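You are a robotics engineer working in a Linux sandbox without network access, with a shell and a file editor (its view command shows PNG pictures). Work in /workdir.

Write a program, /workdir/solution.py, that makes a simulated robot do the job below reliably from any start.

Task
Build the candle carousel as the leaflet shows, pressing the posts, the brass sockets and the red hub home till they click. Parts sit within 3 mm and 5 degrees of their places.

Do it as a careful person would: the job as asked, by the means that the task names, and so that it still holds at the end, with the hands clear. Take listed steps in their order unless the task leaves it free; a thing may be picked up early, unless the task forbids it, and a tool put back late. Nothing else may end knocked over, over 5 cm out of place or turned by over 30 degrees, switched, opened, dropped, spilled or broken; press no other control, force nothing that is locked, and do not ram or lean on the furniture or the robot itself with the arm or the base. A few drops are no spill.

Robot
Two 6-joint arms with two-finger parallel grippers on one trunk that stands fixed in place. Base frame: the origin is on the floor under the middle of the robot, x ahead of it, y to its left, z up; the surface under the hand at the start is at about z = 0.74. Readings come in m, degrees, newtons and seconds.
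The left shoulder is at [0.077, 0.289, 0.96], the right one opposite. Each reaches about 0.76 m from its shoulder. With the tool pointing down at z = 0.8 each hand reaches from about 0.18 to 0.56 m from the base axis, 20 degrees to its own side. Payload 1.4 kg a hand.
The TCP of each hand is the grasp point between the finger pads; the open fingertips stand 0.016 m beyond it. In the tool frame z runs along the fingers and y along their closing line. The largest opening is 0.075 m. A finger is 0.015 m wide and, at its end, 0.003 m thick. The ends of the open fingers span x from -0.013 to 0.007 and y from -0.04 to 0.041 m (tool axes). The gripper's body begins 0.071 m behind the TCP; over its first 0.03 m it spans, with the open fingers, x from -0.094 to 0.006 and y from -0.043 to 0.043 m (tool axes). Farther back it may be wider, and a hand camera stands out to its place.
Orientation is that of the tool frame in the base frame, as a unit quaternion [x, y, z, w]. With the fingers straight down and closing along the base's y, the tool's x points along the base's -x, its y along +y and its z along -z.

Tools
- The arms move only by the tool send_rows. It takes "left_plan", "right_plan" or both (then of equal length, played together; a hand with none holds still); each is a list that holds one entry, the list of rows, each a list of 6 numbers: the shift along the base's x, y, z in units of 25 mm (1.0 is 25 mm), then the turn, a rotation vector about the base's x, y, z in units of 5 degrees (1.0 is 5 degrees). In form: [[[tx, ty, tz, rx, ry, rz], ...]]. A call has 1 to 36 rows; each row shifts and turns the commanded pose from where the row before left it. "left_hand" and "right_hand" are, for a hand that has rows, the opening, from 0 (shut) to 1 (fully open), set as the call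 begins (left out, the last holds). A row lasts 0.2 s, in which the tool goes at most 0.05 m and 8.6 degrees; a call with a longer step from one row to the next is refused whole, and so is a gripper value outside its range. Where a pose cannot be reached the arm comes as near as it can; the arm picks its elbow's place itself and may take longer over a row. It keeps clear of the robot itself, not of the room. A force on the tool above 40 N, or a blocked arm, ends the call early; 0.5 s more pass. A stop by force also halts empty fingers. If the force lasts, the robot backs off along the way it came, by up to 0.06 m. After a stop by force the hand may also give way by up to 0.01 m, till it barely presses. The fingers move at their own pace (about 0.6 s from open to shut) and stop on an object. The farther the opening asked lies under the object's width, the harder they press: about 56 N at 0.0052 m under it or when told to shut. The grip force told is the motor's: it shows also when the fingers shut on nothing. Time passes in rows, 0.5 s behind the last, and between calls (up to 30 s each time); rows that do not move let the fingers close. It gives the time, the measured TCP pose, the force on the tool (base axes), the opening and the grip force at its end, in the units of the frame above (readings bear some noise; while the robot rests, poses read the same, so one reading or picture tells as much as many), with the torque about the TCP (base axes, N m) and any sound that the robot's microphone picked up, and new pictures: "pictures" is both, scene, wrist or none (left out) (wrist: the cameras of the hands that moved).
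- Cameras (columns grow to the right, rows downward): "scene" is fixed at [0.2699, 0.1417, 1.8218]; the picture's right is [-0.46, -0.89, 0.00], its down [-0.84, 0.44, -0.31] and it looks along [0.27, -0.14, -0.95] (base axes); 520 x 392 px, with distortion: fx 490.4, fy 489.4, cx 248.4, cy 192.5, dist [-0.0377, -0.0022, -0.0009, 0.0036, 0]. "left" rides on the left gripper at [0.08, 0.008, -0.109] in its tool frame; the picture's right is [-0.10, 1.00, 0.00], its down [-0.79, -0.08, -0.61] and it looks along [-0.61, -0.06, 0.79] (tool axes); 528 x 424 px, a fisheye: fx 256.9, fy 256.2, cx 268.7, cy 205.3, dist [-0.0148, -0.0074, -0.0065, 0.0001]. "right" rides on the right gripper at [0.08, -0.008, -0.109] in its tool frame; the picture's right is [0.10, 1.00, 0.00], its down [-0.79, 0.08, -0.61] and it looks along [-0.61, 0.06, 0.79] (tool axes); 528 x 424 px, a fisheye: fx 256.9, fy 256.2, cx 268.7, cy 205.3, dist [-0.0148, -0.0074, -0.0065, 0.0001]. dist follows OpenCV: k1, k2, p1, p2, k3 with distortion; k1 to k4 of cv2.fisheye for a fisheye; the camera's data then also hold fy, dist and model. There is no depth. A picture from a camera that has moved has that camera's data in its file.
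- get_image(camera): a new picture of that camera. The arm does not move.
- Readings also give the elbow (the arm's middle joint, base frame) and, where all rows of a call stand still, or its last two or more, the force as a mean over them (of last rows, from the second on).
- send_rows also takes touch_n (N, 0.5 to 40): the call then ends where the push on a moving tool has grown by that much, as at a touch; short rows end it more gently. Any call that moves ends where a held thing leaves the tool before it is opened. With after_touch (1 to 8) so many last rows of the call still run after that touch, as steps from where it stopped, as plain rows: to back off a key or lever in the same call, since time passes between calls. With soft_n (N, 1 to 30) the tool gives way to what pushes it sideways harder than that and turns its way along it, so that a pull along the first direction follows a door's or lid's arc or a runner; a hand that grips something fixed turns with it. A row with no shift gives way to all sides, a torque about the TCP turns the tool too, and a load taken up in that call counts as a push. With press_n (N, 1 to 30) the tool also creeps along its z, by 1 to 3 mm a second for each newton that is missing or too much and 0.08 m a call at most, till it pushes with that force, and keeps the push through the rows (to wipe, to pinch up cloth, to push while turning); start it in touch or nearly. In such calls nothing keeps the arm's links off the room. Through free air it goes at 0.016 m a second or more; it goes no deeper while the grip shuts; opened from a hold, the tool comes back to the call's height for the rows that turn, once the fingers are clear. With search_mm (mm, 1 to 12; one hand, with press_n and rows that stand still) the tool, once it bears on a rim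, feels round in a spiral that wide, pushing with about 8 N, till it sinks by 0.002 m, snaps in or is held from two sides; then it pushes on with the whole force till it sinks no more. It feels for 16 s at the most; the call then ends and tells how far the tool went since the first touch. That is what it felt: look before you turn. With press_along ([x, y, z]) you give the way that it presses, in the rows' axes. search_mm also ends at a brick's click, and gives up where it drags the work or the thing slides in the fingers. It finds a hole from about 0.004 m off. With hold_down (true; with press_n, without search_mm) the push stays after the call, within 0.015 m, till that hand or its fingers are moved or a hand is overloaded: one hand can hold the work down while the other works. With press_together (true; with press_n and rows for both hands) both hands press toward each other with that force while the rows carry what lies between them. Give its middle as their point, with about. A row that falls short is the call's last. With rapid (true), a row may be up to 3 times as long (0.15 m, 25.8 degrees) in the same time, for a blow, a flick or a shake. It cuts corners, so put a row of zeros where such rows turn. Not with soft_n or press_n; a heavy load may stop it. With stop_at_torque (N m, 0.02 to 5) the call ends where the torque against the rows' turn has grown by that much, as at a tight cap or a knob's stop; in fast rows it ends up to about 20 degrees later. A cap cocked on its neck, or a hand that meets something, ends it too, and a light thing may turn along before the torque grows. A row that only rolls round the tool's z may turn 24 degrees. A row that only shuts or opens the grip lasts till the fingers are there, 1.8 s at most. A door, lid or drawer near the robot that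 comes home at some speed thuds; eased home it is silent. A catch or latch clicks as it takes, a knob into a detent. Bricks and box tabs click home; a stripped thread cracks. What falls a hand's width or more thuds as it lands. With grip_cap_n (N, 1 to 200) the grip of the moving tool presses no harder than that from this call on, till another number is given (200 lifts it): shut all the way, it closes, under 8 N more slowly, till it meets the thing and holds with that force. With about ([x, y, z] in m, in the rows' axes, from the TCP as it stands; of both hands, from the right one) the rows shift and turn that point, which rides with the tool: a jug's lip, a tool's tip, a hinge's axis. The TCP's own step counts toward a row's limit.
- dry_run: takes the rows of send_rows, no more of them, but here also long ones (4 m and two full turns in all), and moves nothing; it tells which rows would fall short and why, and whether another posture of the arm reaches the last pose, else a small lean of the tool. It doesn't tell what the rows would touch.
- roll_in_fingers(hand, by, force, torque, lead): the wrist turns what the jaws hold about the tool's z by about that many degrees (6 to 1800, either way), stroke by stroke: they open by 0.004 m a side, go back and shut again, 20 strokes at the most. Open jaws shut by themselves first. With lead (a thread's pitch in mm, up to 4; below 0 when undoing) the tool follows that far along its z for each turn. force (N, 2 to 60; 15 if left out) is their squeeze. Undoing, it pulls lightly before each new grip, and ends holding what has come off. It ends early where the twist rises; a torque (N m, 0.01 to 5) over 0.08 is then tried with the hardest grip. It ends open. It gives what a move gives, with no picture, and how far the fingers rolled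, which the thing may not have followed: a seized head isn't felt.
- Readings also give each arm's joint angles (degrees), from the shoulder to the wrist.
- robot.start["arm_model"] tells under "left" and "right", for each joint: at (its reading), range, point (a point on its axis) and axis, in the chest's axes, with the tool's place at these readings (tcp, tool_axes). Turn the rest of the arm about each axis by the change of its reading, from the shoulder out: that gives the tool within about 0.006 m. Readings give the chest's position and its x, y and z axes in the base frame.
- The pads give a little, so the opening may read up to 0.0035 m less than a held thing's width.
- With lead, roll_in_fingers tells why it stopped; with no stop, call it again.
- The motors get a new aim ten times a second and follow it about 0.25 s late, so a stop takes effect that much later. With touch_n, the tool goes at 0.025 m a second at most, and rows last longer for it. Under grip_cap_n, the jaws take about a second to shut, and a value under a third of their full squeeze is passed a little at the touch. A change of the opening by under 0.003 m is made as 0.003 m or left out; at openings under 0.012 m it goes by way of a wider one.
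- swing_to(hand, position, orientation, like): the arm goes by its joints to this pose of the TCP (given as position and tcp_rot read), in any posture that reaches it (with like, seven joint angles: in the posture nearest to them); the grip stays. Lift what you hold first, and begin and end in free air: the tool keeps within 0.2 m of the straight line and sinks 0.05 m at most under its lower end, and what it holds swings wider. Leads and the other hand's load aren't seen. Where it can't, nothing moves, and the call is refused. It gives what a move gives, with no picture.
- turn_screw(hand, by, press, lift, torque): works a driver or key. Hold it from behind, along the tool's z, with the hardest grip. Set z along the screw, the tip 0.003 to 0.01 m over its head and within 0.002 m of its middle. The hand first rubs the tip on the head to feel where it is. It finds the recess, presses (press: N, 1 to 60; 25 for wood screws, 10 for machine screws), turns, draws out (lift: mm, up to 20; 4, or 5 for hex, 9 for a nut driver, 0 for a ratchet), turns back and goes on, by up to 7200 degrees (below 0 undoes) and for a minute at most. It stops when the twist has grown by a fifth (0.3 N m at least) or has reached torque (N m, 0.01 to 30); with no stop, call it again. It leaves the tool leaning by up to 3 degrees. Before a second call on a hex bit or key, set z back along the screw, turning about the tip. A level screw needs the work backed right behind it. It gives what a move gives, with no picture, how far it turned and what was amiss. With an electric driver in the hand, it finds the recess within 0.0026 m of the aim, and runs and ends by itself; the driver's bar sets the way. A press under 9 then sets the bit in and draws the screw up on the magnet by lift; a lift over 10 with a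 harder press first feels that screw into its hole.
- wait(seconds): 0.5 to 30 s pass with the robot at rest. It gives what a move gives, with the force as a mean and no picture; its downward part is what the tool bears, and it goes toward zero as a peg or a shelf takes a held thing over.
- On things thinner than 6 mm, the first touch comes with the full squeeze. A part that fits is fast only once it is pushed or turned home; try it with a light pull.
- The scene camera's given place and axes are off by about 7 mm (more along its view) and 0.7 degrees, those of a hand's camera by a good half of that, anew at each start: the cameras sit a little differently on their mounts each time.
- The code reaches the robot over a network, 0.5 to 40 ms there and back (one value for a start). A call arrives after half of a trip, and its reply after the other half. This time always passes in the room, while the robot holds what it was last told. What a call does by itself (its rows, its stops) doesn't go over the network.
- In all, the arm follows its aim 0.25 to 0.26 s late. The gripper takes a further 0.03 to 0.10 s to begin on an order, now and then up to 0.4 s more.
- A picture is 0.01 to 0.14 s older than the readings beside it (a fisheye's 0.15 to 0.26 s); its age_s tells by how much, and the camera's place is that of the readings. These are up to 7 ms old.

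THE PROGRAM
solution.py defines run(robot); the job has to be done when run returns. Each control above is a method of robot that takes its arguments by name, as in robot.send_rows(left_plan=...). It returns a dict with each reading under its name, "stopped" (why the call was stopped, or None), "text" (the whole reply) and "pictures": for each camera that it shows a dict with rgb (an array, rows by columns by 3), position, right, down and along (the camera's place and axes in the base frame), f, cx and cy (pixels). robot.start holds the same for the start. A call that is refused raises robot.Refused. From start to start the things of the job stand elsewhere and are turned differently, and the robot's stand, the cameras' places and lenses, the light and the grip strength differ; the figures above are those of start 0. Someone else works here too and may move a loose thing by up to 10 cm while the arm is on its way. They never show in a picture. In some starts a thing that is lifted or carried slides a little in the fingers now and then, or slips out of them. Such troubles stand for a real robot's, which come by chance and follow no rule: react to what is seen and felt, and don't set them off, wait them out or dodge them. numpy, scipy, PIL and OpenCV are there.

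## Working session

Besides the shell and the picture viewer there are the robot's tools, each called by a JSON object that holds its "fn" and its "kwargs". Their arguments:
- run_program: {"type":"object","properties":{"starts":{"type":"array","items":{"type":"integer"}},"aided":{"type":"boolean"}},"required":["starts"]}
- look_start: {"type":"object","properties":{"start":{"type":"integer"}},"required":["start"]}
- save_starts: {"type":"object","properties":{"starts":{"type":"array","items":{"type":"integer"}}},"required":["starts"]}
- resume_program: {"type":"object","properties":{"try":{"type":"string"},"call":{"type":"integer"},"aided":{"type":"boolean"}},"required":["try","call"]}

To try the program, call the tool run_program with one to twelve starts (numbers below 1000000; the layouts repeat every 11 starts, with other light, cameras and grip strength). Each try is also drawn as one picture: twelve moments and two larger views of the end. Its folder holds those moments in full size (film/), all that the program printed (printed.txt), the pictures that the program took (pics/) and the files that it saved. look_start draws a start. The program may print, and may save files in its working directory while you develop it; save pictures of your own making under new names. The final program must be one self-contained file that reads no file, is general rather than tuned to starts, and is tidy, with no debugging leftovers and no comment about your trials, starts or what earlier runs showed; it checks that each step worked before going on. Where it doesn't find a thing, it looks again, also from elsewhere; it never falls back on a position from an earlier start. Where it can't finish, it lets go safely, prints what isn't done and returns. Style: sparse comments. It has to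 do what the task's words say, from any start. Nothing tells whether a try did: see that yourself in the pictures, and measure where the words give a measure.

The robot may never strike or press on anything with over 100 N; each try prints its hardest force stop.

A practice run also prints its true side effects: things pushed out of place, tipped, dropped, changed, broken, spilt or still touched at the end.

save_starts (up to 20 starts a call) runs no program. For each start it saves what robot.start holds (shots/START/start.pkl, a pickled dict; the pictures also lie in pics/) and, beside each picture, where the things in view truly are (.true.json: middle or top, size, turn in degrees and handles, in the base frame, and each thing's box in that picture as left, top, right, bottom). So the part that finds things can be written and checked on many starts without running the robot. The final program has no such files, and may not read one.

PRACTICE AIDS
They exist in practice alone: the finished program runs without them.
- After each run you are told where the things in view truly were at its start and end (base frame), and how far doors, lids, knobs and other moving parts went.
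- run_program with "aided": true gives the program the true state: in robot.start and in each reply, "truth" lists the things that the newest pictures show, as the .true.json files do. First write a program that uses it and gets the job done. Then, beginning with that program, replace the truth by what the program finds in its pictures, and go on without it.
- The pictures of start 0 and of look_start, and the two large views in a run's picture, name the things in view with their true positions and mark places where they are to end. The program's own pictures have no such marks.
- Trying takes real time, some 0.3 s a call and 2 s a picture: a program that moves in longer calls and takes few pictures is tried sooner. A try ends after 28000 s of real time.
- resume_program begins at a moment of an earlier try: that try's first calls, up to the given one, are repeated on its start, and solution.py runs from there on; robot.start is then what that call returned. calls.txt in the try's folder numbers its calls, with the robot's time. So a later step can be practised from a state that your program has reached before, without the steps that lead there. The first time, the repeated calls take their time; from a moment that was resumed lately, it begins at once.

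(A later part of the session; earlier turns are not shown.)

```bash
cd /workdir; cat src/30_world.py src/40_see.py
```

```text
# ---------------------------------------------------------------- what is known

class World:
    """The filter's state: small corrections to nominal poses and joint readings."""

    def __init__(self):
        self.x, self.P = np.zeros(0), np.zeros((0, 0))
        self.bodies, self.focus = [], np.zeros(3)

    def add(self, sd):
        first = len(self.x)
        self.x = np.r_[self.x, np.zeros(len(sd))]
        self.P = np.pad(self.P, (0, len(sd)))
        k = np.arange(first, len(self.x))
        self.P[k, k] = np.square(sd)
        return k

    def save(self):
        return self.x.copy(), self.P.copy(), [(b, b.parent, b.nominal, b.known) for b in self.bodies]

    def restore(self, saved):
        self.x, self.P = saved[0].copy(), saved[1].copy()
        for body, body.parent, body.nominal, body.known in saved[2]:
            pass


class Body:
    """A rigid thing, posed relative to its parent."""

    def __init__(self, world, kind, solids=(), parent=None, nominal=np.eye(4), sd=None):
        self.world, self.kind, self.solids, self.parent, self.nominal = world, kind, solids, parent, nominal
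        self.k = None if sd is None else world.add(sd)
        self.known = True
        world.bodies.append(self)

    def local(self):
        if self.k is None:
            return self.nominal
        x = self.world.x[self.k]
        return self.nominal @ pose(x[:3], x[3:])

    def pose(self):
        return self.local() if self.parent is None else self.parent.pose() @ self.local()

    def jacobian(self):
        """The twist, about the base origin, for a change of the state."""
        J = np.zeros((6, len(self.world.x))) if self.parent is None else self.parent.jacobian()
        if self.k is not None:
            J[:, self.k] += adjoint(self.pose())
        return J

    def put(self, parent, nominal, sd, about=np.eye(4)):
        """Starts afresh at this pose; `sd` is given in the body's frame `about`."""
        self.parent, self.nominal, self.known = parent, nominal, True
        self.world.x[self.k] = 0
        self.world.P[self.k] = self.world.P[:, self.k] = 0
        self.loosen(sd, about)

    def loosen(self, sd, about=np.eye(4)):
        A = adjoint(about) * sd
        self.world.P[np.ix_(self.k, self.k)] += A @ A.T

    def rides_on(self, other):
        return self is other or self.parent is not None and self.parent.rides_on(other)

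    def group(self):
        return [b for b in self.world.bodies if b.rides_on(self) and b.solids]

    def present(self):
        return self.known and (self.parent is None or self.parent.present())


class Chain:
    """An arm's kinematics; every method also takes a stack of postures."""
    JOINTS = [0, 1, 3, 4, 5, 6]

    def __init__(self, model, chest):
        self.at = np.array(model['at'])[self.JOINTS] * DEG
        self.low, self.high = np.array(model['range'])[self.JOINTS].T * DEG
        self.points = np.array(model['point'])[self.JOINTS] + chest
        self.axes = unit(np.array(model['axis'])[self.JOINTS])
        self.tool = pose(np.array(model['tcp']) + chest, Rotation.from_matrix(np.transpose(model['tool_axes'])).as_rotvec())
        self.twists = np.zeros((6, 4, 4))
        self.twists[:, :3, :3] = np.cross(np.eye(3), self.axes[:, None])
        self.twists[:, :3, 3] = np.cross(self.points, self.axes)

    def forward(self, q):
        """The tool's pose, and a point on and the direction of each joint's axis."""
        angle = (q - self.at)[..., None, None]
        T = np.eye(4) + np.sin(angle) * self.twists + (1 - np.cos(angle)) * (self.twists @ self.twists)
        for j in range(1, 6):
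            T[..., j, :, :] = T[..., j - 1, :, :] @ T[..., j, :, :]
        R = T[..., :3, :3]
        points = (R @ self.points[..., None])[..., 0] + T[..., :3, 3]
        return T[..., 5, :, :] @ self.tool, points, (R @ self.axes[..., None])[..., 0]

    def jacobian(self, q, point=None):
        T, points, axes = self.forward(q)
        point = T[..., None, :3, 3] if point is None else point
        return np.swapaxes(np.concatenate([np.cross(axes, point - points), axes], -1), -1, -2)

    def solve(self, target, q, rounds=25):
        q = np.array(np.broadcast_to(q, target.shape[:-2] + (6,)))
        for _ in range(rounds):
            T, J = self.forward(q)[0], self.jacobian(q)
            error = np.concatenate([target[..., :3, 3] - T[..., :3, 3], turn_between(T, target)], -1)
            if np.abs(error).max() < 1e-6:
                break
            Jt = np.swapaxes(J, -1, -2)
            step = np.linalg.solve(Jt @ J + 1e-5 * np.eye(6), Jt @ error[..., None])[..., 0]
            q = np.clip(q + step / np.maximum(np.abs(step).max(-1, keepdims=True) / 0.4, 1), self.low, self.high)
        return q, np.abs(error).max(-1) < 1e-4

    def weight(self, q):
        """A rough gravity torque at each joint."""
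        T, points, axes = self.forward(q)
        hand = T[..., :3, 3] + T[..., :3, :3] @ [-0.04, 0, -0.1]
        middles = np.concatenate([(points[..., 1:5, :] + points[..., 2:, :]) / 2, hand[..., None, :]], -2)
        carried = np.triu(np.ones((6, 6)))[:, 1:] * [1.4, 1.0, 0.45, 0.35, 0.8]
        moment = carried @ middles - carried.sum(1)[:, None] * points
        return (axes * np.cross(moment, -9.81 * UP)).sum(-1)


class Hand(Body):
    """Where an arm's hand truly is: the joint readings plus offsets, sag and backlash."""
    SAG = np.array([0, 0.05, 0.05, 0.25, 0.5, 0]) * DEG
    LASH = np.array([0.1, 0, 0, 0.02, 0.06, 0.05]) * DEG
    SCATTER = np.array([0.14, 0.07, 0.06, 0.09, 0.13, 0.12]) * DEG
    MEMORY = np.array([0.3, 3, 3, 3, 1.5, 1.5]) * DEG

    def __init__(self, world, side, start):
        self.side = side
        self.chain = Chain(start['arm_model'][side], np.array(start['chest position']))
        self.offsets = world.add(np.array([1.2, 0.8, 0.8, 2, 2, 2]) * DEG)
        self.sags = world.add(np.array([0, 0.04, 0.05, 0.15, 0.3, 0.2]) * DEG)
        self.scatter = world.add(self.SCATTER)
        self.q, self.play = self.joints(start), np.zeros(6)
        self.cached = None, None
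        mount = inverse(self.chain.forward(self.q)[0]) @ camera_pose(start['pictures'][side])
        super().__init__(world, 'hand', hand_solids(mount[:3, 3]))
        self.camera = Body(world, 'camera', (), self, mount, spread(3, 3, 0.4, 0.4))
        self.fingers = [Body(world, 'finger', finger_solids(s), self) for s in (-1, 1)]
        self.read(start)

    def joints(self, reply):
        """The joint readings, refined by the finer reading of the tool's position."""
        q = np.array(reply[self.side + '_joint angles'])[Chain.JOINTS] * DEG
        J = self.chain.jacobian(q)[:3]
        error = np.array(reply[self.side + '_position']) - self.chain.forward(q)[0][:3, 3]
        return q + J.T @ np.linalg.solve(J @ J.T + 0.004 * np.eye(3), error)

    def read(self, reply):
        q = self.joints(reply)
        change = q - self.q
        self.q, self.play = q, np.clip(self.play + change, -self.LASH, self.LASH)
        keep = np.exp(-(np.abs(change) + 0.05 * np.abs(change).max()) / self.MEMORY)
        world, k = self.world, self.scatter
        world.x[k] *= keep
        world.P[k] *= keep[:, None]
        world.P[:, k] *= keep
        world.P[k, k] += (1 - keep ** 2) * self.SCATTER ** 2
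        self.width = reply[self.side + '_width']
        for finger, s in zip(self.fingers, (-1, 1)):
            finger.nominal = pose((0, s * self.width / 2, 0))

    def error(self, q):
        """True minus read joint angles in posture q, apart from backlash and scatter."""
        x = self.world.x
        return x[self.offsets] + (self.SAG + x[self.sags]) * self.chain.weight(q)

    def true_joints(self):
        return self.q + self.error(self.q) + self.world.x[self.scatter] - self.play

    def local(self):
        key = self.q.tobytes() + self.world.x[self.offsets[0]:self.scatter[-1] + 1].tobytes()
        if key != self.cached[0]:
            q = self.true_joints()
            self.cached = key, (self.chain.forward(q)[0], self.chain.jacobian(q, np.zeros(3)), self.chain.weight(self.q))
        return self.cached[1][0]

    def jacobian(self):
        self.local()
        _, twists, weight = self.cached[1]
        J = np.zeros((6, len(self.world.x)))
        J[:, self.offsets] = J[:, self.scatter] = twists
        J[:, self.sags] = twists * weight
        return J

    def links(self, q):
        """Balls around the arm from the wrist up to the shoulder."""
        p = self.chain.forward(q)[1]
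        balls = [(p[..., 4, :], 0.038), ((p[..., 4, :] + p[..., 3, :]) / 2, 0.04)]
        balls += [(p[..., j, :] + (p[..., j - 1, :] - p[..., j, :]) * t, 0.05) for j in (3, 2) for t in np.arange(5) / 5]
        return np.stack([b for b, _ in balls], -2), np.array([r for _, r in balls])


def camera_pose(picture):
    axes = np.c_[picture['right'], picture['down'], picture['along']]
    return pose(picture['position'], Rotation.from_matrix(axes).as_rotvec())


# ---------------------------------------------------------------- seeing

def lookup(image, uv):
    flat = np.ascontiguousarray(uv.reshape(-1, uv.shape[-2], 2), np.float32)
    found = cv2.remap(image, flat, None, cv2.INTER_LINEAR, borderMode=cv2.BORDER_REPLICATE)
    return found.reshape(uv.shape[:-1] + image.shape[2:])


class Shot:
    """A picture, its colour maps, and the matching of known shapes against it."""

    def __init__(self, camera, picture):
        self.camera, self.world, self.lens = camera, camera.world, picture
        self.height, self.width = picture['rgb'].shape[:2]
        rgb = cv2.GaussianBlur(picture['rgb'].astype(np.float32), (0, 0), 0.6)
        if not hasattr(camera, 'balance'):
            camera.balance = self.white_balance(rgb)
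        rgb *= camera.balance
        logs = np.log(rgb + 15)
        grey = rgb.mean(2)
        bleached = 1 + 1.5 * ramp(grey, 170, 235)
        a, b = (logs[..., 0] - logs[..., 1]) * bleached, (logs[..., 1] - logs[..., 2]) * bleached
        closed = cv2.morphologyEx(rgb[..., 0], cv2.MORPH_CLOSE, np.ones((25, 25), np.uint8))
        self.maps = {
            'wood': ramp(a + b, 0.06, 0.25) * ramp(b - 0.45 * a, -0.06, 0.03) * ramp(a, -0.08, -0.01) * ramp(grey, 15, 40),
            'brass': ramp(a + b, 0.35, 0.8) * ramp(b - 0.6 * a, -0.05, 0.1),
            'red': ramp(a - 1.6 * np.maximum(b, 0), 0.04, 0.22),
            'green': ramp(-a, 0.1, 0.25) * ramp(b, -0.05, 0.05),
            'white': ramp(rgb.min(2), 90, 150) * ramp(np.abs(a + b) / bleached, 0.35, 0.2),
            'hole': ramp(1 - rgb[..., 0] / (closed + 1), 0.12, 0.5),
        }
        for name in ('wood', 'brass'):
            self.maps[name] = np.maximum(self.maps[name], 0.7 * ramp(picture['rgb'].min(2).astype(np.float32), 215, 240))
        self.maps['rim'] = self.maps['wood']
        self.dark = ramp(rgb.max(2), 45, 20)
        self.tones = np.dstack([grey, 1.2 * (rgb[..., 0] - rgb[..., 1]), 1.2 * (rgb[..., 1] - rgb[..., 2])])

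    def white_balance(self, rgb):
        """Gains that give the bare table top its usual bluish grey."""
        x, y = np.meshgrid(np.linspace(0.25, 0.6, 40), np.linspace(-0.5, 0.35, 80))
        uv, seen = self.project(np.c_[x.ravel(), y.ravel(), np.full(x.size, TABLE)])
        colours = lookup(rgb, uv)[seen]
        colours = colours[(np.ptp(colours, axis=1) < 0.4 * colours.max(1)) & (abs(colours.mean(1) - 100) < 45)]
        if len(colours) < 100:
            return np.ones(3, np.float32)
        gains = np.array([0.93, 1, 1.08]) / np.median(colours / colours[:, 1:2], axis=0)
        return np.clip(gains ** 0.8, 0.85, 1.18).astype(np.float32)

    def project(self, points, T=None):
        """Pixels of base-frame points, and which of them fall within the picture."""
        return project(self.lens, apply(inverse(self.camera.pose() if T is None else T), points))

    def outline(self, bodies, spacing=3.0):
        """Samples along the visible outlines: where each lies and how it moves with the state."""
        T = self.camera.pose()
        eye, rows = T[:3, 3], []
        for index, body in enumerate(bodies):
            B = body.pose()
            local_eye = apply(inverse(B), eye)
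            for solid in body.solids:
                k = solid.outline(local_eye)
                if solid.colour is None or not k.any():
                    continue
                a, b, out = apply(B, solid.a[k]), apply(B, solid.b[k]), (solid.n0[k] + solid.n1[k]) @ B[:3, :3].T
                lengths = norm(unit(a - eye) - unit(b - eye), axis=1) * self.lens['f']
                step = np.clip(lengths.sum() / 120, spacing * (0.6 if solid.colour == 'hole' else 1), 3 * spacing)
                lengths /= np.where(norm((a + b) / 2 - self.world.focus, axis=1) < 0.016, 0.4 * spacing, step)
                ends = np.cumsum(lengths)
                at = np.arange(0.5, ends[-1])
                e = np.searchsorted(ends, at)
                points = b[e] + (a[e] - b[e]) * ((ends[e] - at) / lengths[e])[:, None]
                across = unit(np.cross(b[e] - a[e], points - eye))
                across *= np.sign((across * out[e]).sum(1))[:, None]
                rows.append((points, across, unit(b[e] - a[e]), np.full(len(at), index), np.full(len(at), solid.colour)))
        if not rows:
            return None
        points, across, along, owner, colour = (np.concatenate(r) for r in zip(*rows))
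        uv, seen = self.project(points, T)
        hidden, behind = trace(self.world, self.camera, eye, points + across * 0.7 * MM)
        k = seen & ~hidden
        if k.sum() < 6:
            return None
        points, across, along, owner, colour, uv = points[k], across[k], along[k], owner[k], colour[k], uv[k]
        rate = np.stack([self.project(points + d, T)[0] - uv for d in np.eye(3) * 1e-5], -1) / 1e-5
        tangent = unit((rate @ along[..., None])[..., 0])
        normal = tangent[:, ::-1] * [1, -1]
        normal *= np.sign((normal * (rate @ across[..., None])[..., 0]).sum(1))[:, None]
        per_twist = np.concatenate([rate, np.cross(points[:, None], rate)], -1)
        camera = self.camera.jacobian()
        J = np.zeros((len(uv), 2, len(self.world.x)))
        for index, body in enumerate(bodies):
            J[owner == index] = per_twist[owner == index] @ (body.jacobian() - camera)
        return dict(points=points, uv=uv, normal=normal, J=J, owner=owner, colour=colour, plain=behind[k] == colour)

    def colour_at(self, colour, uv):
        """For each sample (the last axis but one of uv), how well its own colour shows there."""
        found = np.zeros(uv.shape[:-1], np.float32)
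        for name in np.unique(colour):
            found[..., colour == name] = lookup(self.maps[name], uv[..., colour == name, :])
        return found

    def search(self, o, L):
        """Tries many states that the filter deems possible; gives the one whose outlines fit the colours best."""
        k = np.flatnonzero(~o['plain'])
        k = k[::len(k) // 250 + 1]
        if len(k) < 6:
            return np.zeros(L.shape[1])
        moves = (o['J'][k] @ L).reshape(2 * len(k), -1)
        squares, V = np.linalg.eigh(moves.T @ moves / len(k))
        n = min(int((squares > 0.6).sum()), 9)
        if n == 0:
            return np.zeros(L.shape[1])
        V, reach = V[:, -n:].T, np.sqrt(squares[-1])
        moves = V @ moves.T
        uv, normal, colour = o['uv'][k], o['normal'][k], o['colour'][k]
        mean, shape = np.zeros(n), np.eye(n) * 1.4
        for count, gap in ((1500, 0.5), (500, 0.3), (400, 0.15), (300, 0.1), (300, 0.0)):
            y = mean + RANDOM.standard_normal((count, n)) @ shape.T * RANDOM.uniform(0.3, 1.2, (count, 1))
            at = uv + (y @ moves).reshape(count, -1, 2)
            gap = np.clip(gap * reach, 1.2, 6)
            inside = self.colour_at(colour, at - normal * min(gap, 2.5))
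            outside = self.colour_at(colour, at + normal * gap)
            score = (inside * (1.2 - outside)).mean(1) * 40 - 0.5 * (y ** 2).sum(1)
            best = y[np.argsort(-score)[:20]]
            mean = best[:5].mean(0)
            shape = np.linalg.cholesky((best - mean).T @ (best - mean) / 12 + 0.1 * shape @ shape.T)
        return best[0] @ V

    def edges(self, o):
        """Candidate edges along each sample's normal: their offsets in pixels and their merits."""
        s = np.arange(-8, 8.1, 0.5)
        line = o['uv'] + o['normal'] * s[:, None, None]
        tangent = o['normal'][:, ::-1] * [0.7, -0.7]
        tones = (lookup(self.tones, line + tangent) + lookup(self.tones, line - tangent)) / 2
        own = self.colour_at(o['colour'], line)
        step = norm(tones[2:] - tones[:-2], axis=2)
        low, middle, high = step[3:-5], step[4:-4], step[5:-3]
        offsets = s[5:-5, None] + 0.25 * (high - low) / np.maximum(2 * middle - low - high, 1e-6)
        inside, outside = np.maximum(own[1:-9], own[2:-8]), np.minimum(own[9:-1], own[10:])
        inside = np.maximum(inside, 0.5 * lookup(self.dark, line[1:-9]))
        strength = ramp(middle / (tones[5:-5, :, 0] + 40), 0.015, 0.12)
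        merit = strength * (0.1 + 0.9 * inside) * np.where(o['plain'], 0.4, 1 - 0.75 * outside)
        darker = tones[3:-7, :, 0] < tones[7:-3, :, 0]
        merit *= (middle >= low) & (middle > high) & (darker | (o['colour'] != 'hole'))
        return np.where(merit > 0, offsets, 0), merit

    def match(self, bodies):
        """Fits the bodies' outlines and updates the filter. Gives (share found, samples) for each body."""
        world = self.world
        prior = world.x.copy()
        values, vectors = np.linalg.eigh(world.P)
        L = vectors[:, values > 1e-14] * np.sqrt(values[values > 1e-14])
        o = self.outline(bodies)
        if o is None:
            return [(0.0, 0)] * len(bodies)
        y = self.search(o, L)
        for widths in ((2.0, 1.5, 1.2), (1.2, 0.9, 0.8, 0.8)):
            world.x = prior + L @ y
            o = self.outline(bodies)
            if o is None:
                world.x = prior
                return [(0.0, 0)] * len(bodies)
            offsets, merit = self.edges(o)
            H = (o['normal'][:, None] @ o['J'])[:, 0] @ L
            # Blur and shading swell and shift each outline by a fraction of a pixel.
            swell = 0.4 * (o['colour'][:, None] == np.unique(o['colour']))
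            owners = o['owner'][:, None] == np.arange(len(bodies))
            H = np.hstack([H, swell, 0.2 * owners * o['normal'][:, :1], 0.2 * owners * o['normal'][:, 1:]])
            z = start = np.r_[y, np.zeros(H.shape[1] - len(y))]
            for width in widths:
                near = merit * np.exp(-0.5 * ((offsets - H @ (z - start)) / width) ** 2)
                weight = near.sum(0) / (near.sum(0) + 0.08)
                seen = (near * offsets).sum(0) / (near.sum(0) + 1e-12)
                A = np.eye(len(z)) + H.T @ (H * weight[:, None])
                z = np.linalg.solve(A, H.T @ (weight * (seen + H @ start)))
            y = z[:L.shape[1]]
        world.x = prior + L @ y
        world.P = L @ np.linalg.inv(A)[:len(y), :len(y)] @ L.T
        self.surprise = norm(y)
        inner = o['uv'] - o['normal'] * np.array([1.5, 3])[:, None, None]
        good = weight * (0.3 + 0.7 * ramp(self.colour_at(o['colour'], inner).max(0), 0.1, 0.5))
        shaded = lookup(self.dark, inner).min(0) * (o['colour'] != 'hole')
        counts = (np.where(o['plain'], 0.3, 1) * (1 - 0.9 * shaded))[:, None] * owners
        self.last = o, weight, seen, H @ (z - start)
        return list(zip(good @ counts / (counts.sum(0) + 1e-9), counts.sum(0)))

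    def candidates(self, body, resting, region, yaws):
        """Likely poses of a body that rests on a level face, by the footprints of its colours."""
        cell, half = 3 * MM, 60
        x, y = np.meshgrid(np.arange(region[0] - 0.16, region[1] + 0.16, cell),
                           np.arange(region[2] - 0.16, region[3] + 0.16, cell))
        layers = {}
        for part in body.group():
            T = resting @ inverse(body.pose()) @ part.pose()
            for solid in part.solids:
                if solid.colour not in (None, 'hole', 'rim'):
                    corners = apply(T, np.vstack([solid.a, solid.b]))
                    hull = cv2.convexHull((corners[:, :2] / cell * 16).astype(np.int32))
                    footprint, heights = layers.setdefault(solid.colour, (np.zeros((2 * half + 1,) * 2, np.uint8), []))
                    cv2.fillConvexPoly(footprint, hull + 16 * half, 1, shift=4)
                    heights.append((corners[:, 2].mean(), cv2.contourArea(hull) + 1))
        scores, total = np.zeros((len(yaws),) + x.shape, np.float32), 0
        for colour, (footprint, heights) in layers.items():
            points = np.c_[x.ravel(), y.ravel(), np.full(x.size, np.average(*np.array(heights).T[:1], weights=np.array(heights)[:, 1]))]
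            uv, seen = self.project(points)
            seen &= ~trace(self.world, self.camera, self.camera.pose()[:3, 3], points, robot_only=True)[0]
            shown = (lookup(self.maps[colour], uv.reshape(x.shape + (2,))) - 0.4) * seen.reshape(x.shape)
            away = cv2.distanceTransform(1 - footprint, cv2.DIST_L2, 3)
            ring = (away > 2) & (away < 7)
            kernel = (footprint / footprint.sum() - ring / ring.sum()).astype(np.float32)
            share = footprint.sum() ** 0.3
            total += share
            for i, yaw in enumerate(yaws):
                turned = cv2.warpAffine(kernel, cv2.getRotationMatrix2D((half, half), -yaw, 1), kernel.shape)
                scores[i] += share * cv2.filter2D(shown.astype(np.float32), -1, turned, borderType=cv2.BORDER_CONSTANT)
        best = scores.max(0) / total * ((x > region[0]) & (x < region[1]) & (y > region[2]) & (y < region[3]))
        found = []
        for _ in range(3):
            at = np.unravel_index(best.argmax(), best.shape)
            found.append((best[at], pose((x[at], y[at], 0), UP * yaws[scores[:, at[0], at[1]].argmax()] * DEG) @ resting))
            best[np.hypot(x - x[at], y - y[at]) < 0.025] = 0
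        return found

    def best_turn(self, body, period):
        """The turn about a body's axis that best explains its holes and riders; also its score, and that of no turn."""
        spots = np.array([(0, 0, 0), (2, 0, 0), (-2, 0, 0), (0, 2, 0), (0, -2, 0)]) * MM
        to_body, marks, colours = inverse(body.pose()), [], []
        riders = [b for b in body.group() if b.parent is body and b.known]
        for part, solid in [(body, s) for s in body.solids if s.colour == 'hole'] + [(b, b.solids[1]) for b in riders if b.kind in ('tree', 'vane')]:
            middle = apply(to_body @ part.pose(), solid.middle)
            if part is not body or all(norm(b.local()[:2, 3] - middle[:2]) > 5 * MM for b in riders):
                marks += list(middle + spots)
                colours += [solid.colour] * len(spots)
        turns = np.arange(-period // 2, period // 2)
        points = np.concatenate([apply(body.pose() @ place(yaw=t), np.array(marks)) for t in turns])
        uv, seen = self.project(points)
        seen &= ~trace(self.world, self.camera, self.camera.pose()[:3, 3], points, robot_only=True)[0]
        shown = self.colour_at(np.array(colours), uv.reshape(len(turns), -1, 2))
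        scores = np.where(seen.reshape(shown.shape), shown, 0.15).mean(1)
        best = (scores - 0.0004 * np.abs(turns)).argmax()
        return turns[best], scores[best], scores[len(turns) // 2]


def project(lens, points):
    x, y, z = np.moveaxis(points, -1, 0)
    k = lens['dist']
    if lens['model'] == 'fisheye':
        radius = np.hypot(x, y) + 1e-12
        angle = np.arctan2(radius, z)
        t = np.minimum(angle, 1.3) ** 2
        scale = angle * (1 + t * (k[0] + t * (k[1] + t * (k[2] + t * k[3])))) / radius
        u, v, seen = x * scale, y * scale, angle < 1.02
    else:
        x, y = x / np.maximum(z, 0.01), y / np.maximum(z, 0.01)
        t = np.minimum(x * x + y * y, 1)
        scale = 1 + t * (k[0] + t * (k[1] + t * k[4]))
        u, v = x * scale + 2 * k[2] * x * y + k[3] * (t + 2 * x * x), y * scale + k[2] * (t + 2 * y * y) + 2 * k[3] * x * y
        seen = z > 0
    u, v = u * lens['f'] + lens['cx'], v * lens['fy'] + lens['cy']
    height, width = lens['rgb'].shape[:2]
    return np.stack([u, v], -1), seen & (u > 4) & (v > 4) & (u < width - 5) & (v < height - 5)


def trace(world, camera, eye, points, robot_only=False):
    """Which points are hidden from the eye, and the colour that lies behind each."""
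    distances = norm(points - eye, axis=1)
    rays = (points - eye) / distances[:, None]
    first, behind = np.full(len(points), np.inf), np.full(len(points), '', 'U8')
    for body in world.bodies:
        robot = body.kind in ('hand', 'finger')
        if not body.solids or not body.present() or robot_only and not robot:
            continue
        T = body.pose()
        local_eye, local_rays = (eye - T[:3, 3]) @ T[:3, :3], rays @ T[:3, :3]
        for solid in body.solids[:2] if body is camera.parent else body.solids:
            to_middle = solid.middle - local_eye
            k = np.flatnonzero(np.maximum(local_rays @ to_middle, 0) ** 2 > to_middle @ to_middle - (solid.size + 3 * MM) ** 2 - 1e-9)
            if solid.hides and len(k):
                depth = solid.hit(local_eye, local_rays[k], 1.5 * MM if robot else 0)
                nearer = depth < first[k]
                first[k[nearer]], behind[k[nearer]] = depth[nearer], solid.colour or ''
        if body.kind == 'hand' and body is not camera.parent:
            middles, radii = body.links(body.true_joints())
            along = rays @ (middles - eye).T
            inside = (along > 0) & (norm(middles - eye, axis=1) ** 2 - along ** 2 < radii ** 2)
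            first = np.minimum(first, np.where(inside, along, np.inf).min(1))
    return first < distances - 2.5 * MM, behind
```

```bash
cd /workdir; cat src/50_arm.py
```

```text
# ---------------------------------------------------------------- moving

class Trouble(Exception):
    """A step went otherwise than planned."""


class Blocked(Trouble):
    """The arm met more resistance than the robot allows."""


class NoWay(Trouble):
    """No free path was found; nothing has moved."""


DOWN = pose(turn=(0, np.pi, 0))
EASY = np.array([0, 30, 80, 40, 90, 0]) * DEG
SHOULDER = np.eye(6)[1]
FULL_WIDTH = 0.075
PAD = np.array([0, 0, 7 * MM])


def tool_turn(yaw, pitch):
    """Fingers down, then leant forward by `pitch` toward the heading `yaw`; both may be arrays."""
    T = np.tile(np.eye(4), np.shape(yaw) + (1, 1))
    T[..., :3, :3] = Rotation.from_euler('ZY', np.stack([yaw, -np.asarray(pitch)], -1)).as_matrix()
    return T @ DOWN


class Arm(Hand):
    """Moves a hand in spite of its joints' friction and softness."""
    STIFFNESS = np.array([80, 80, 80, 10, 10, 10])
    # The lead that a sliding joint's command needs: when bare, for each N m of load, and against gravity.
    FRICTION = np.array([[0.36, 0.45, 0.67, 1.24, 1.12, 0.9], [0, 0.13, 0.08, 0.2, 0.2, 0.15],
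                         [0, -0.03, -0.03, -0.2, -0.25, -0.07]]) * DEG
    DRIFT = np.diag(spread(0.15, 0.15, 0.03, 0.03) ** 2)

    def __init__(self, world, side, robot):
        super().__init__(world, side, robot.start)
        self.robot, self.other, self.reply = robot, None, robot.start
        self.breakaway = np.array([[0, 0.2, 0.1, 0, 0, 0]] * 2) * DEG
        self.command, self.doubt = self.q.copy(), 50 * self.DRIFT
        self.clicked = False

    def friction(self, q):
        return self.FRICTION[0] + self.FRICTION[1] * np.abs(self.chain.weight(q))

    def idle(self, q):
        """The command under which the joints rest at q without strain."""
        return q + self.FRICTION[2] * self.chain.weight(q)

    def send(self, commands, **options):
        """Plays joint commands as rows, one row to each if it is near enough."""
        rows, T = [], self.chain.forward(self.command)[0]
        commands = np.clip(commands, self.chain.low + 0.5 * DEG, self.chain.high - 0.5 * DEG)
        for goal in self.chain.forward(commands)[0]:
            row = np.r_[(goal[:3, 3] - T[:3, 3]) / 0.025, turn_between(T, goal) / (5 * DEG)]
            n = int(max(norm(row[:3]) / 1.95, norm(row[3:]) / 1.68)) + 1
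            rows += [(row / n).tolist()] * n
            T = goal
        for first in range(0, len(rows), 36):
            self.reply = self.robot.send_rows(**{self.side + '_plan': [rows[first:first + 36]]}, **options)
            self.read(self.reply)
            self.other.read(self.reply)
            self.doubt = self.doubt + self.DRIFT
            self.clicked |= any(sound in str(self.reply.get('heard')) for sound in ('snap', 'click'))
            if self.reply['stopped'] or 'out of reach' in self.reply['text']:
                self.command, self.doubt = self.q.copy(), 400 * self.DRIFT
                why = self.reply['stopped'] or 'out of reach'
                raise (Blocked if 'blocked' in why or 'force' in why else Trouble)(f'the {self.side} arm stopped: {why}')
        self.command = commands[-1]

    def reckon(self, way):
        """Joints that slid to rest this way tell where the robot's slowly drifting command really stands."""
        per_twist = np.linalg.inv(self.chain.jacobian(self.q))
        H = per_twist[way != 0]
        over = (self.idle(self.q) + way * self.friction(self.q) - self.command)[way != 0]
        gain = self.doubt @ H.T @ np.linalg.inv(H @ self.doubt @ H.T + (0.22 * DEG) ** 2 * np.eye(len(H)))
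        self.command = self.command + per_twist @ gain @ np.clip(over, -1.2 * DEG, 1.2 * DEG)
        self.doubt = self.doubt - gain @ H @ self.doubt

    def follow(self, path, free=True, force=np.zeros(3)):
        """Runs through true postures, a row to each, leading every joint by its friction."""
        path = np.vstack([self.true_joints(), path])
        steps = np.diff(path, axis=0)
        way = np.sign(steps) * (np.abs(steps).sum(0) > 0.15 * DEG)
        readings = path[1:] - self.error(path[1:]) - self.world.x[self.scatter]
        commands = self.idle(readings) + way * (self.friction(readings) + self.LASH) + self.give(PAD, force)
        self.send(np.vstack([commands, commands[-1]]))
        if free:
            self.reckon(way[-1] * (np.abs(steps[-4:].sum(0)) > 0.8 * DEG))

    def swing(self, q, speed=0.2):
        """A straight move in joint space."""
        start = self.true_joints()
        T = self.chain.forward(np.linspace(start, q, 9))[0]
        length = norm(np.diff(T[:, :3, 3], axis=0), axis=1).sum() + 0.25 * norm(turn_between(T[:-1], T[1:]), axis=1).sum()
        self.follow(start + (q - start) * eased(length / speed)[:, None])

    def line(self, goal, speed=0.06, **options):
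        """A straight move of the tool, slowed where it asks much of the joints."""
        T, q = self.pose(), self.true_joints()
        shift, turn = goal[:3, 3] - T[:3, 3], turn_between(T, goal)
        length = max(norm(shift) + 0.15 * norm(turn), 0.25 * np.abs(self.chain.solve(goal, q)[0] - q).max())
        self.glide(np.array([shifted(pose(turn=turn * t) @ shifted(T, -T[:3, 3]), T[:3, 3] + shift * t)
                             for t in eased(length / speed)]), **options)

    def glide(self, poses, **options):
        path, reached = self.chain.solve(poses, self.true_joints())
        reached = np.cumprod(reached & (path[:, 2] > 12 * DEG)) > 0
        if reached.mean() < 0.5:
            raise Trouble(f'the {self.side} arm cannot reach that far')
        self.follow(path[reached], **options)

    def nudge(self, change):
        """Moves the joints by fractions of a degree, with a short pulse past their friction."""
        way, before = np.sign(change), self.q
        size = np.abs(change + (way * self.LASH - self.play)) * (way != 0)
        size = np.minimum(size, 0.6 * DEG)
        which = ((way > 0).astype(int), np.arange(6))
        push = self.friction(before) + self.breakaway[which] + np.sqrt(5 * DEG * size)
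        self.send(self.idle(before) + way * np.array([push, size, size]))
        moved = self.q - before
        lack = np.sqrt(5 * DEG * size) - np.sqrt(5 * DEG * np.maximum(moved * way, 0))
        self.breakaway[which] = np.clip(self.breakaway[which] + 0.3 * lack * (way != 0), -0.9 * DEG, 1.4 * DEG)
        self.reckon(np.sign(moved) * (way == 0) * (np.abs(moved) > 0.6 * DEG))

    def miss(self, goal, point):
        """The shift of a point of the tool, and the turn, that remain to the goal."""
        T = self.pose()
        return np.r_[apply(goal, point) - apply(T, point), turn_between(T, goal)]

    def rates(self, point):
        return self.chain.jacobian(self.true_joints(), apply(self.pose(), point))

    def fall(self, point):
        """The shift and turn, for each metre of descent, when the shoulder alone lowers a point of the tool."""
        way = self.rates(point)[:, 1]
        return way / -way[2]

    def settle(self, goal, point, weights, within, falling=False):
        """Nudges a point of the tool onto its goal or, if `falling`, onto the line along which it will fall there."""
        for _ in range(7):
            miss, J = self.miss(goal, point), self.rates(point)
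            used = np.arange(6) > (2 if falling else 0)
            if falling:
                miss, J = miss + self.fall(point) * miss[2], J + np.outer(self.fall(point), J[2])
            miss, J = miss * weights, J * weights[:, None]
            for _ in range(5):
                A = J * used
                change = np.linalg.solve(A.T @ A + 0.03 ** 2 * np.eye(6), A.T @ miss)
                effect = np.where(used, np.abs(change) * norm(J, axis=0), 1)
                if effect.min() > 0.3 * MM:
                    break
                used[effect.argmin()] = False
            if norm(J @ (change * used)) < within:
                return
            self.nudge(0.8 * change * used)

    def give(self, point, force):
        """How far the joint commands must lead for the tool to bear with this force at a point."""
        return force @ self.rates(point)[:3] * (1 / self.STIFFNESS + self.SAG)

    def dip(self, point, depth):
        """Lowers a point by the shoulder alone; the other joints stick, so that it keeps to its line."""
        lead = self.friction(self.q)[1] + 0.3 * DEG + depth / -self.rates(point)[2, 1] * np.r_[0, eased(depth / 0.012), 1]
        self.send(self.idle(self.q) + np.outer(lead, SHOULDER))

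    def wiggle(self, point, down=4.0, sideways=1.5):
        """Bears down lightly while pushing round in a circle, to work a peg off a rim and into its hole."""
        friction = self.friction(self.q)
        lead = self.give(point, -down * UP) + friction * SHOULDER
        rows = [0.5 * lead * SHOULDER, lead * [1, 1, 0.5, 0.3, 0.3, 0.3], lead]
        for angle in np.arange(1, 13) * 55 * DEG:
            push = self.give(point, sideways * np.array([np.cos(angle), np.sin(angle), 0]))
            rows.append(lead + push + np.clip(3 * push, -friction, friction) * [0, 0, 0, 1, 1, 0])
        self.send(self.idle(self.q) + np.array(rows + [lead, 0.5 * lead, 0.3 * friction * SHOULDER]))

    def push(self, point, force):
        """One stroke: bears straight down at a point of the tool and eases off again. True if something clicked."""
        give = self.give(point, -force * UP)
        rows = int(np.clip(norm(self.rates(point)[:3] @ give) / 0.014, 3, 21))
        share = np.r_[np.linspace(0, 1, rows + 1)[1:], 1, 1, np.linspace(1, 0, rows // 2 + 2)[1:]]
        with suppress(Blocked):
            self.send(self.idle(self.q) + give * share[:, None])
        note('push', force, self.pose()[:3, 3] * 1000, self.clicked)
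        return self.clicked

    def set_width(self, width):
        self.send(self.idle(self.q)[None])
        self.send(self.command[None], **{self.side + '_hand': float(np.clip(width / FULL_WIDTH, 0, 1))})

    def posture(self, targets):
        """Postures for tool poses, and how much room each leaves to the joints' limits."""
        bearing = np.arctan2(*(targets[..., :2, 3] - self.chain.points[0, :2]).T[::-1])
        q, reached = self.chain.solve(targets, EASY - np.eye(6)[0] * np.asarray(bearing)[..., None])
        low = np.maximum(self.chain.low, np.array([-90, -90, 18, -90, 15, -180]) * DEG)
        high = np.minimum(self.chain.high, np.array([90, 180, 152, 90, 165, 180]) * DEG)
        return q, np.where(reached, np.minimum(q - low, high - q).min(-1), -1)

    def clearance(self, q, width=None, ignore=(), cap=0.03, floor=TABLE):
        """The least gap, up to `cap`, between the arm with its load and all else, for a stack of postures."""
        T = self.chain.forward(q)[0]
        width = self.width if width is None else width
        carried = [(self, np.eye(4))] + [(f, pose((0, s * width / 2, 0))) for f, s in zip(self.fingers, (-1, 1))]
        carried += [(b, b.local()) for b in self.world.bodies
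                    if b.parent is self and b.kind in KINDS and b.known and b not in ignore]
        things = [(s, b.pose()) for b in self.world.bodies if b.present() and not b.rides_on(self) and b not in ignore
                  for s in b.solids if s.hides]
        middles, sizes = np.array([apply(B, s.middle) for s, B in things]), np.array([s.size for s, _ in things])
        other_balls, other_radii = self.other.links(self.other.true_joints())
        other_radii = other_radii - (not self.other.known)
        balls, radii = self.links(q)
        gap = np.minimum(cap, (norm(balls[:, :, None] - other_balls, axis=-1) - radii[:, None] - other_radii).min((1, 2)))
        gap = np.minimum(gap, (balls[..., 2] - radii).min(1) - floor)
        near = norm(balls[:, :, None] - middles, axis=-1).min((0, 1)) < sizes + 0.05 + cap
        for solid, B in [t for t, n in zip(things, near) if n]:
            gap = np.minimum(gap, (solid.distance(apply(inverse(B), balls)) - radii).min(1))
        for body, local in carried:
            for solid in body.solids:
                if not solid.hides:
                    continue
                S = T @ local
                middle, points = apply(S, solid.middle[None]), apply(S, solid.balls[:, :3])
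                gap = np.minimum(gap, points[..., 2].min(1) - floor + (4 * MM if body.kind == 'finger' else 0))
                gap = np.minimum(gap, (solid.distance(apply(inverse(S), other_balls)) - other_radii).min(1))
                near = norm(middle - middles, axis=-1) - sizes - solid.size < gap[:, None]
                for j in np.flatnonzero(near.any(0)):
                    k, (other, B) = np.flatnonzero(near[:, j]), things[j]
                    k = k[other.distance(apply(inverse(B), middle[k, 0])) - solid.size < gap[k]]
                    if len(k):
                        there = other.distance(apply(inverse(B), points[k])) - solid.balls[:, 3]
                        back = solid.distance(apply(inverse(S[k]) @ B, other.balls[:, :3])) - other.balls[:, 3]
                        gap[k] = np.minimum(gap[k], np.minimum(there.min(1), back.min(1)))
        return gap

    def room(self, *args, **options):
        """The clearance once the other arm is out of the way."""
        self.other.known = False
        gap = self.clearance(*args, **options)
        self.other.known = True
        return gap

    def crowded(self, q):
        """Whether the other arm is in the way of any of these postures."""
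        rest = [b for b in self.world.bodies if not b.rides_on(self) and not b.rides_on(self.other)]
        return self.clearance(q, ignore=rest, floor=0).min() < 0.029

    def waypoints(self, ends, count):
        """Roomy postures above and behind the two ends of a way."""
        T = self.chain.forward(ends)[0][np.arange(count) % 2]
        back = unit((T[:, :3, 3] - self.chain.points[0]) * [1, 1, 0] + 0.6 * T[:, :3, 2] * [1, 1, 0])
        size = RANDOM.uniform(0.1, 1, (count, 1)) ** 0.5
        shift = RANDOM.uniform(0, 0.26, (count, 1)) * UP - RANDOM.uniform(0, 0.24, (count, 1)) * back
        q = self.chain.solve(shifted(T, size * (shift + RANDOM.normal(0, 0.025, (count, 3)))), ends[np.arange(count) % 2], 8)[0]
        q += (ends.mean(0) - q) * np.clip(RANDOM.normal(0, 0.5, (count, 1)), 0, 1) * [1, 0, 0, 0, 1, 1] * size
        q = np.clip(q, self.chain.low + 4 * DEG, np.minimum(self.chain.high - 4 * DEG, 148 * DEG))
        return q[(self.clearance(q) > 0.027) & (self.chain.forward(q)[0][:, 0, 3] > 0.2)]

    def travel(self, goal):
        """Goes to a posture by the shortest roomy way."""
        nodes = np.array([self.true_joints(), goal])
        tight, ends, lacks = self.clearance(nodes), self.chain.forward(nodes)[0][:, :3, 3], {}

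        def lack(i, j):
            if (i, j) not in lacks:
                q = np.linspace(nodes[i], nodes[j], int(np.abs(nodes[j] - nodes[i]).max() / (1.5 * DEG)) + 4)
                away = norm(self.chain.forward(q)[0][:, None, :3, 3] - ends, axis=-1)
                wanted = np.minimum((tight + 0.15 * away).min(1) - 3 * MM, 0.026)
                lacks[i, j] = ((wanted - self.clearance(q)) / np.maximum(wanted, 2 * MM)).max()
            return lacks[i, j]

        for count, allowed in ((0, 0), (24, 0), (24, 0.15), (30, 0.3), (40, 0.5), (60, 0.7)):
            if count:
                nodes = np.vstack([nodes, self.waypoints(nodes[:2], count)])
            cost = 0.25 + norm((nodes[:, None] - nodes) * [1, 1, 0.8, 0.5, 0.4, 0.2], axis=-1)
            for i, j in [edge for edge, value in lacks.items() if value > allowed]:
                cost[i, j] = cost[j, i] = 0
            for _ in range(60):
                previous, route = dijkstra(cost, indices=0, return_predecessors=True)[1], [1]
                while previous[route[0]] >= 0:
                    route.insert(0, previous[route[0]])
                if route[0] != 0:
                    break
                blocked = next(((i, j) for i, j in zip(route, route[1:]) if lack(*sorted((i, j))) > allowed), None)
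                if blocked is None:
                    note('route', len(route), allowed, len(lacks))
                    for i in route[1:]:
                        self.swing(nodes[i])
                    return
                cost[blocked] = cost[blocked[::-1]] = 0
                for i in set(blocked) - {0, 1}:
                    cost[i] += 0.12 * (cost[i] > 0)
        raise NoWay(f'the {self.side} arm finds no free way')


def eased(seconds):
    t = np.linspace(0, 1, max(int(np.ceil(seconds / 0.2 * 1.25)), 2) + 1)[1:]
    return 0.5 * t + 0.5 * t * t * (3 - 2 * t)
```

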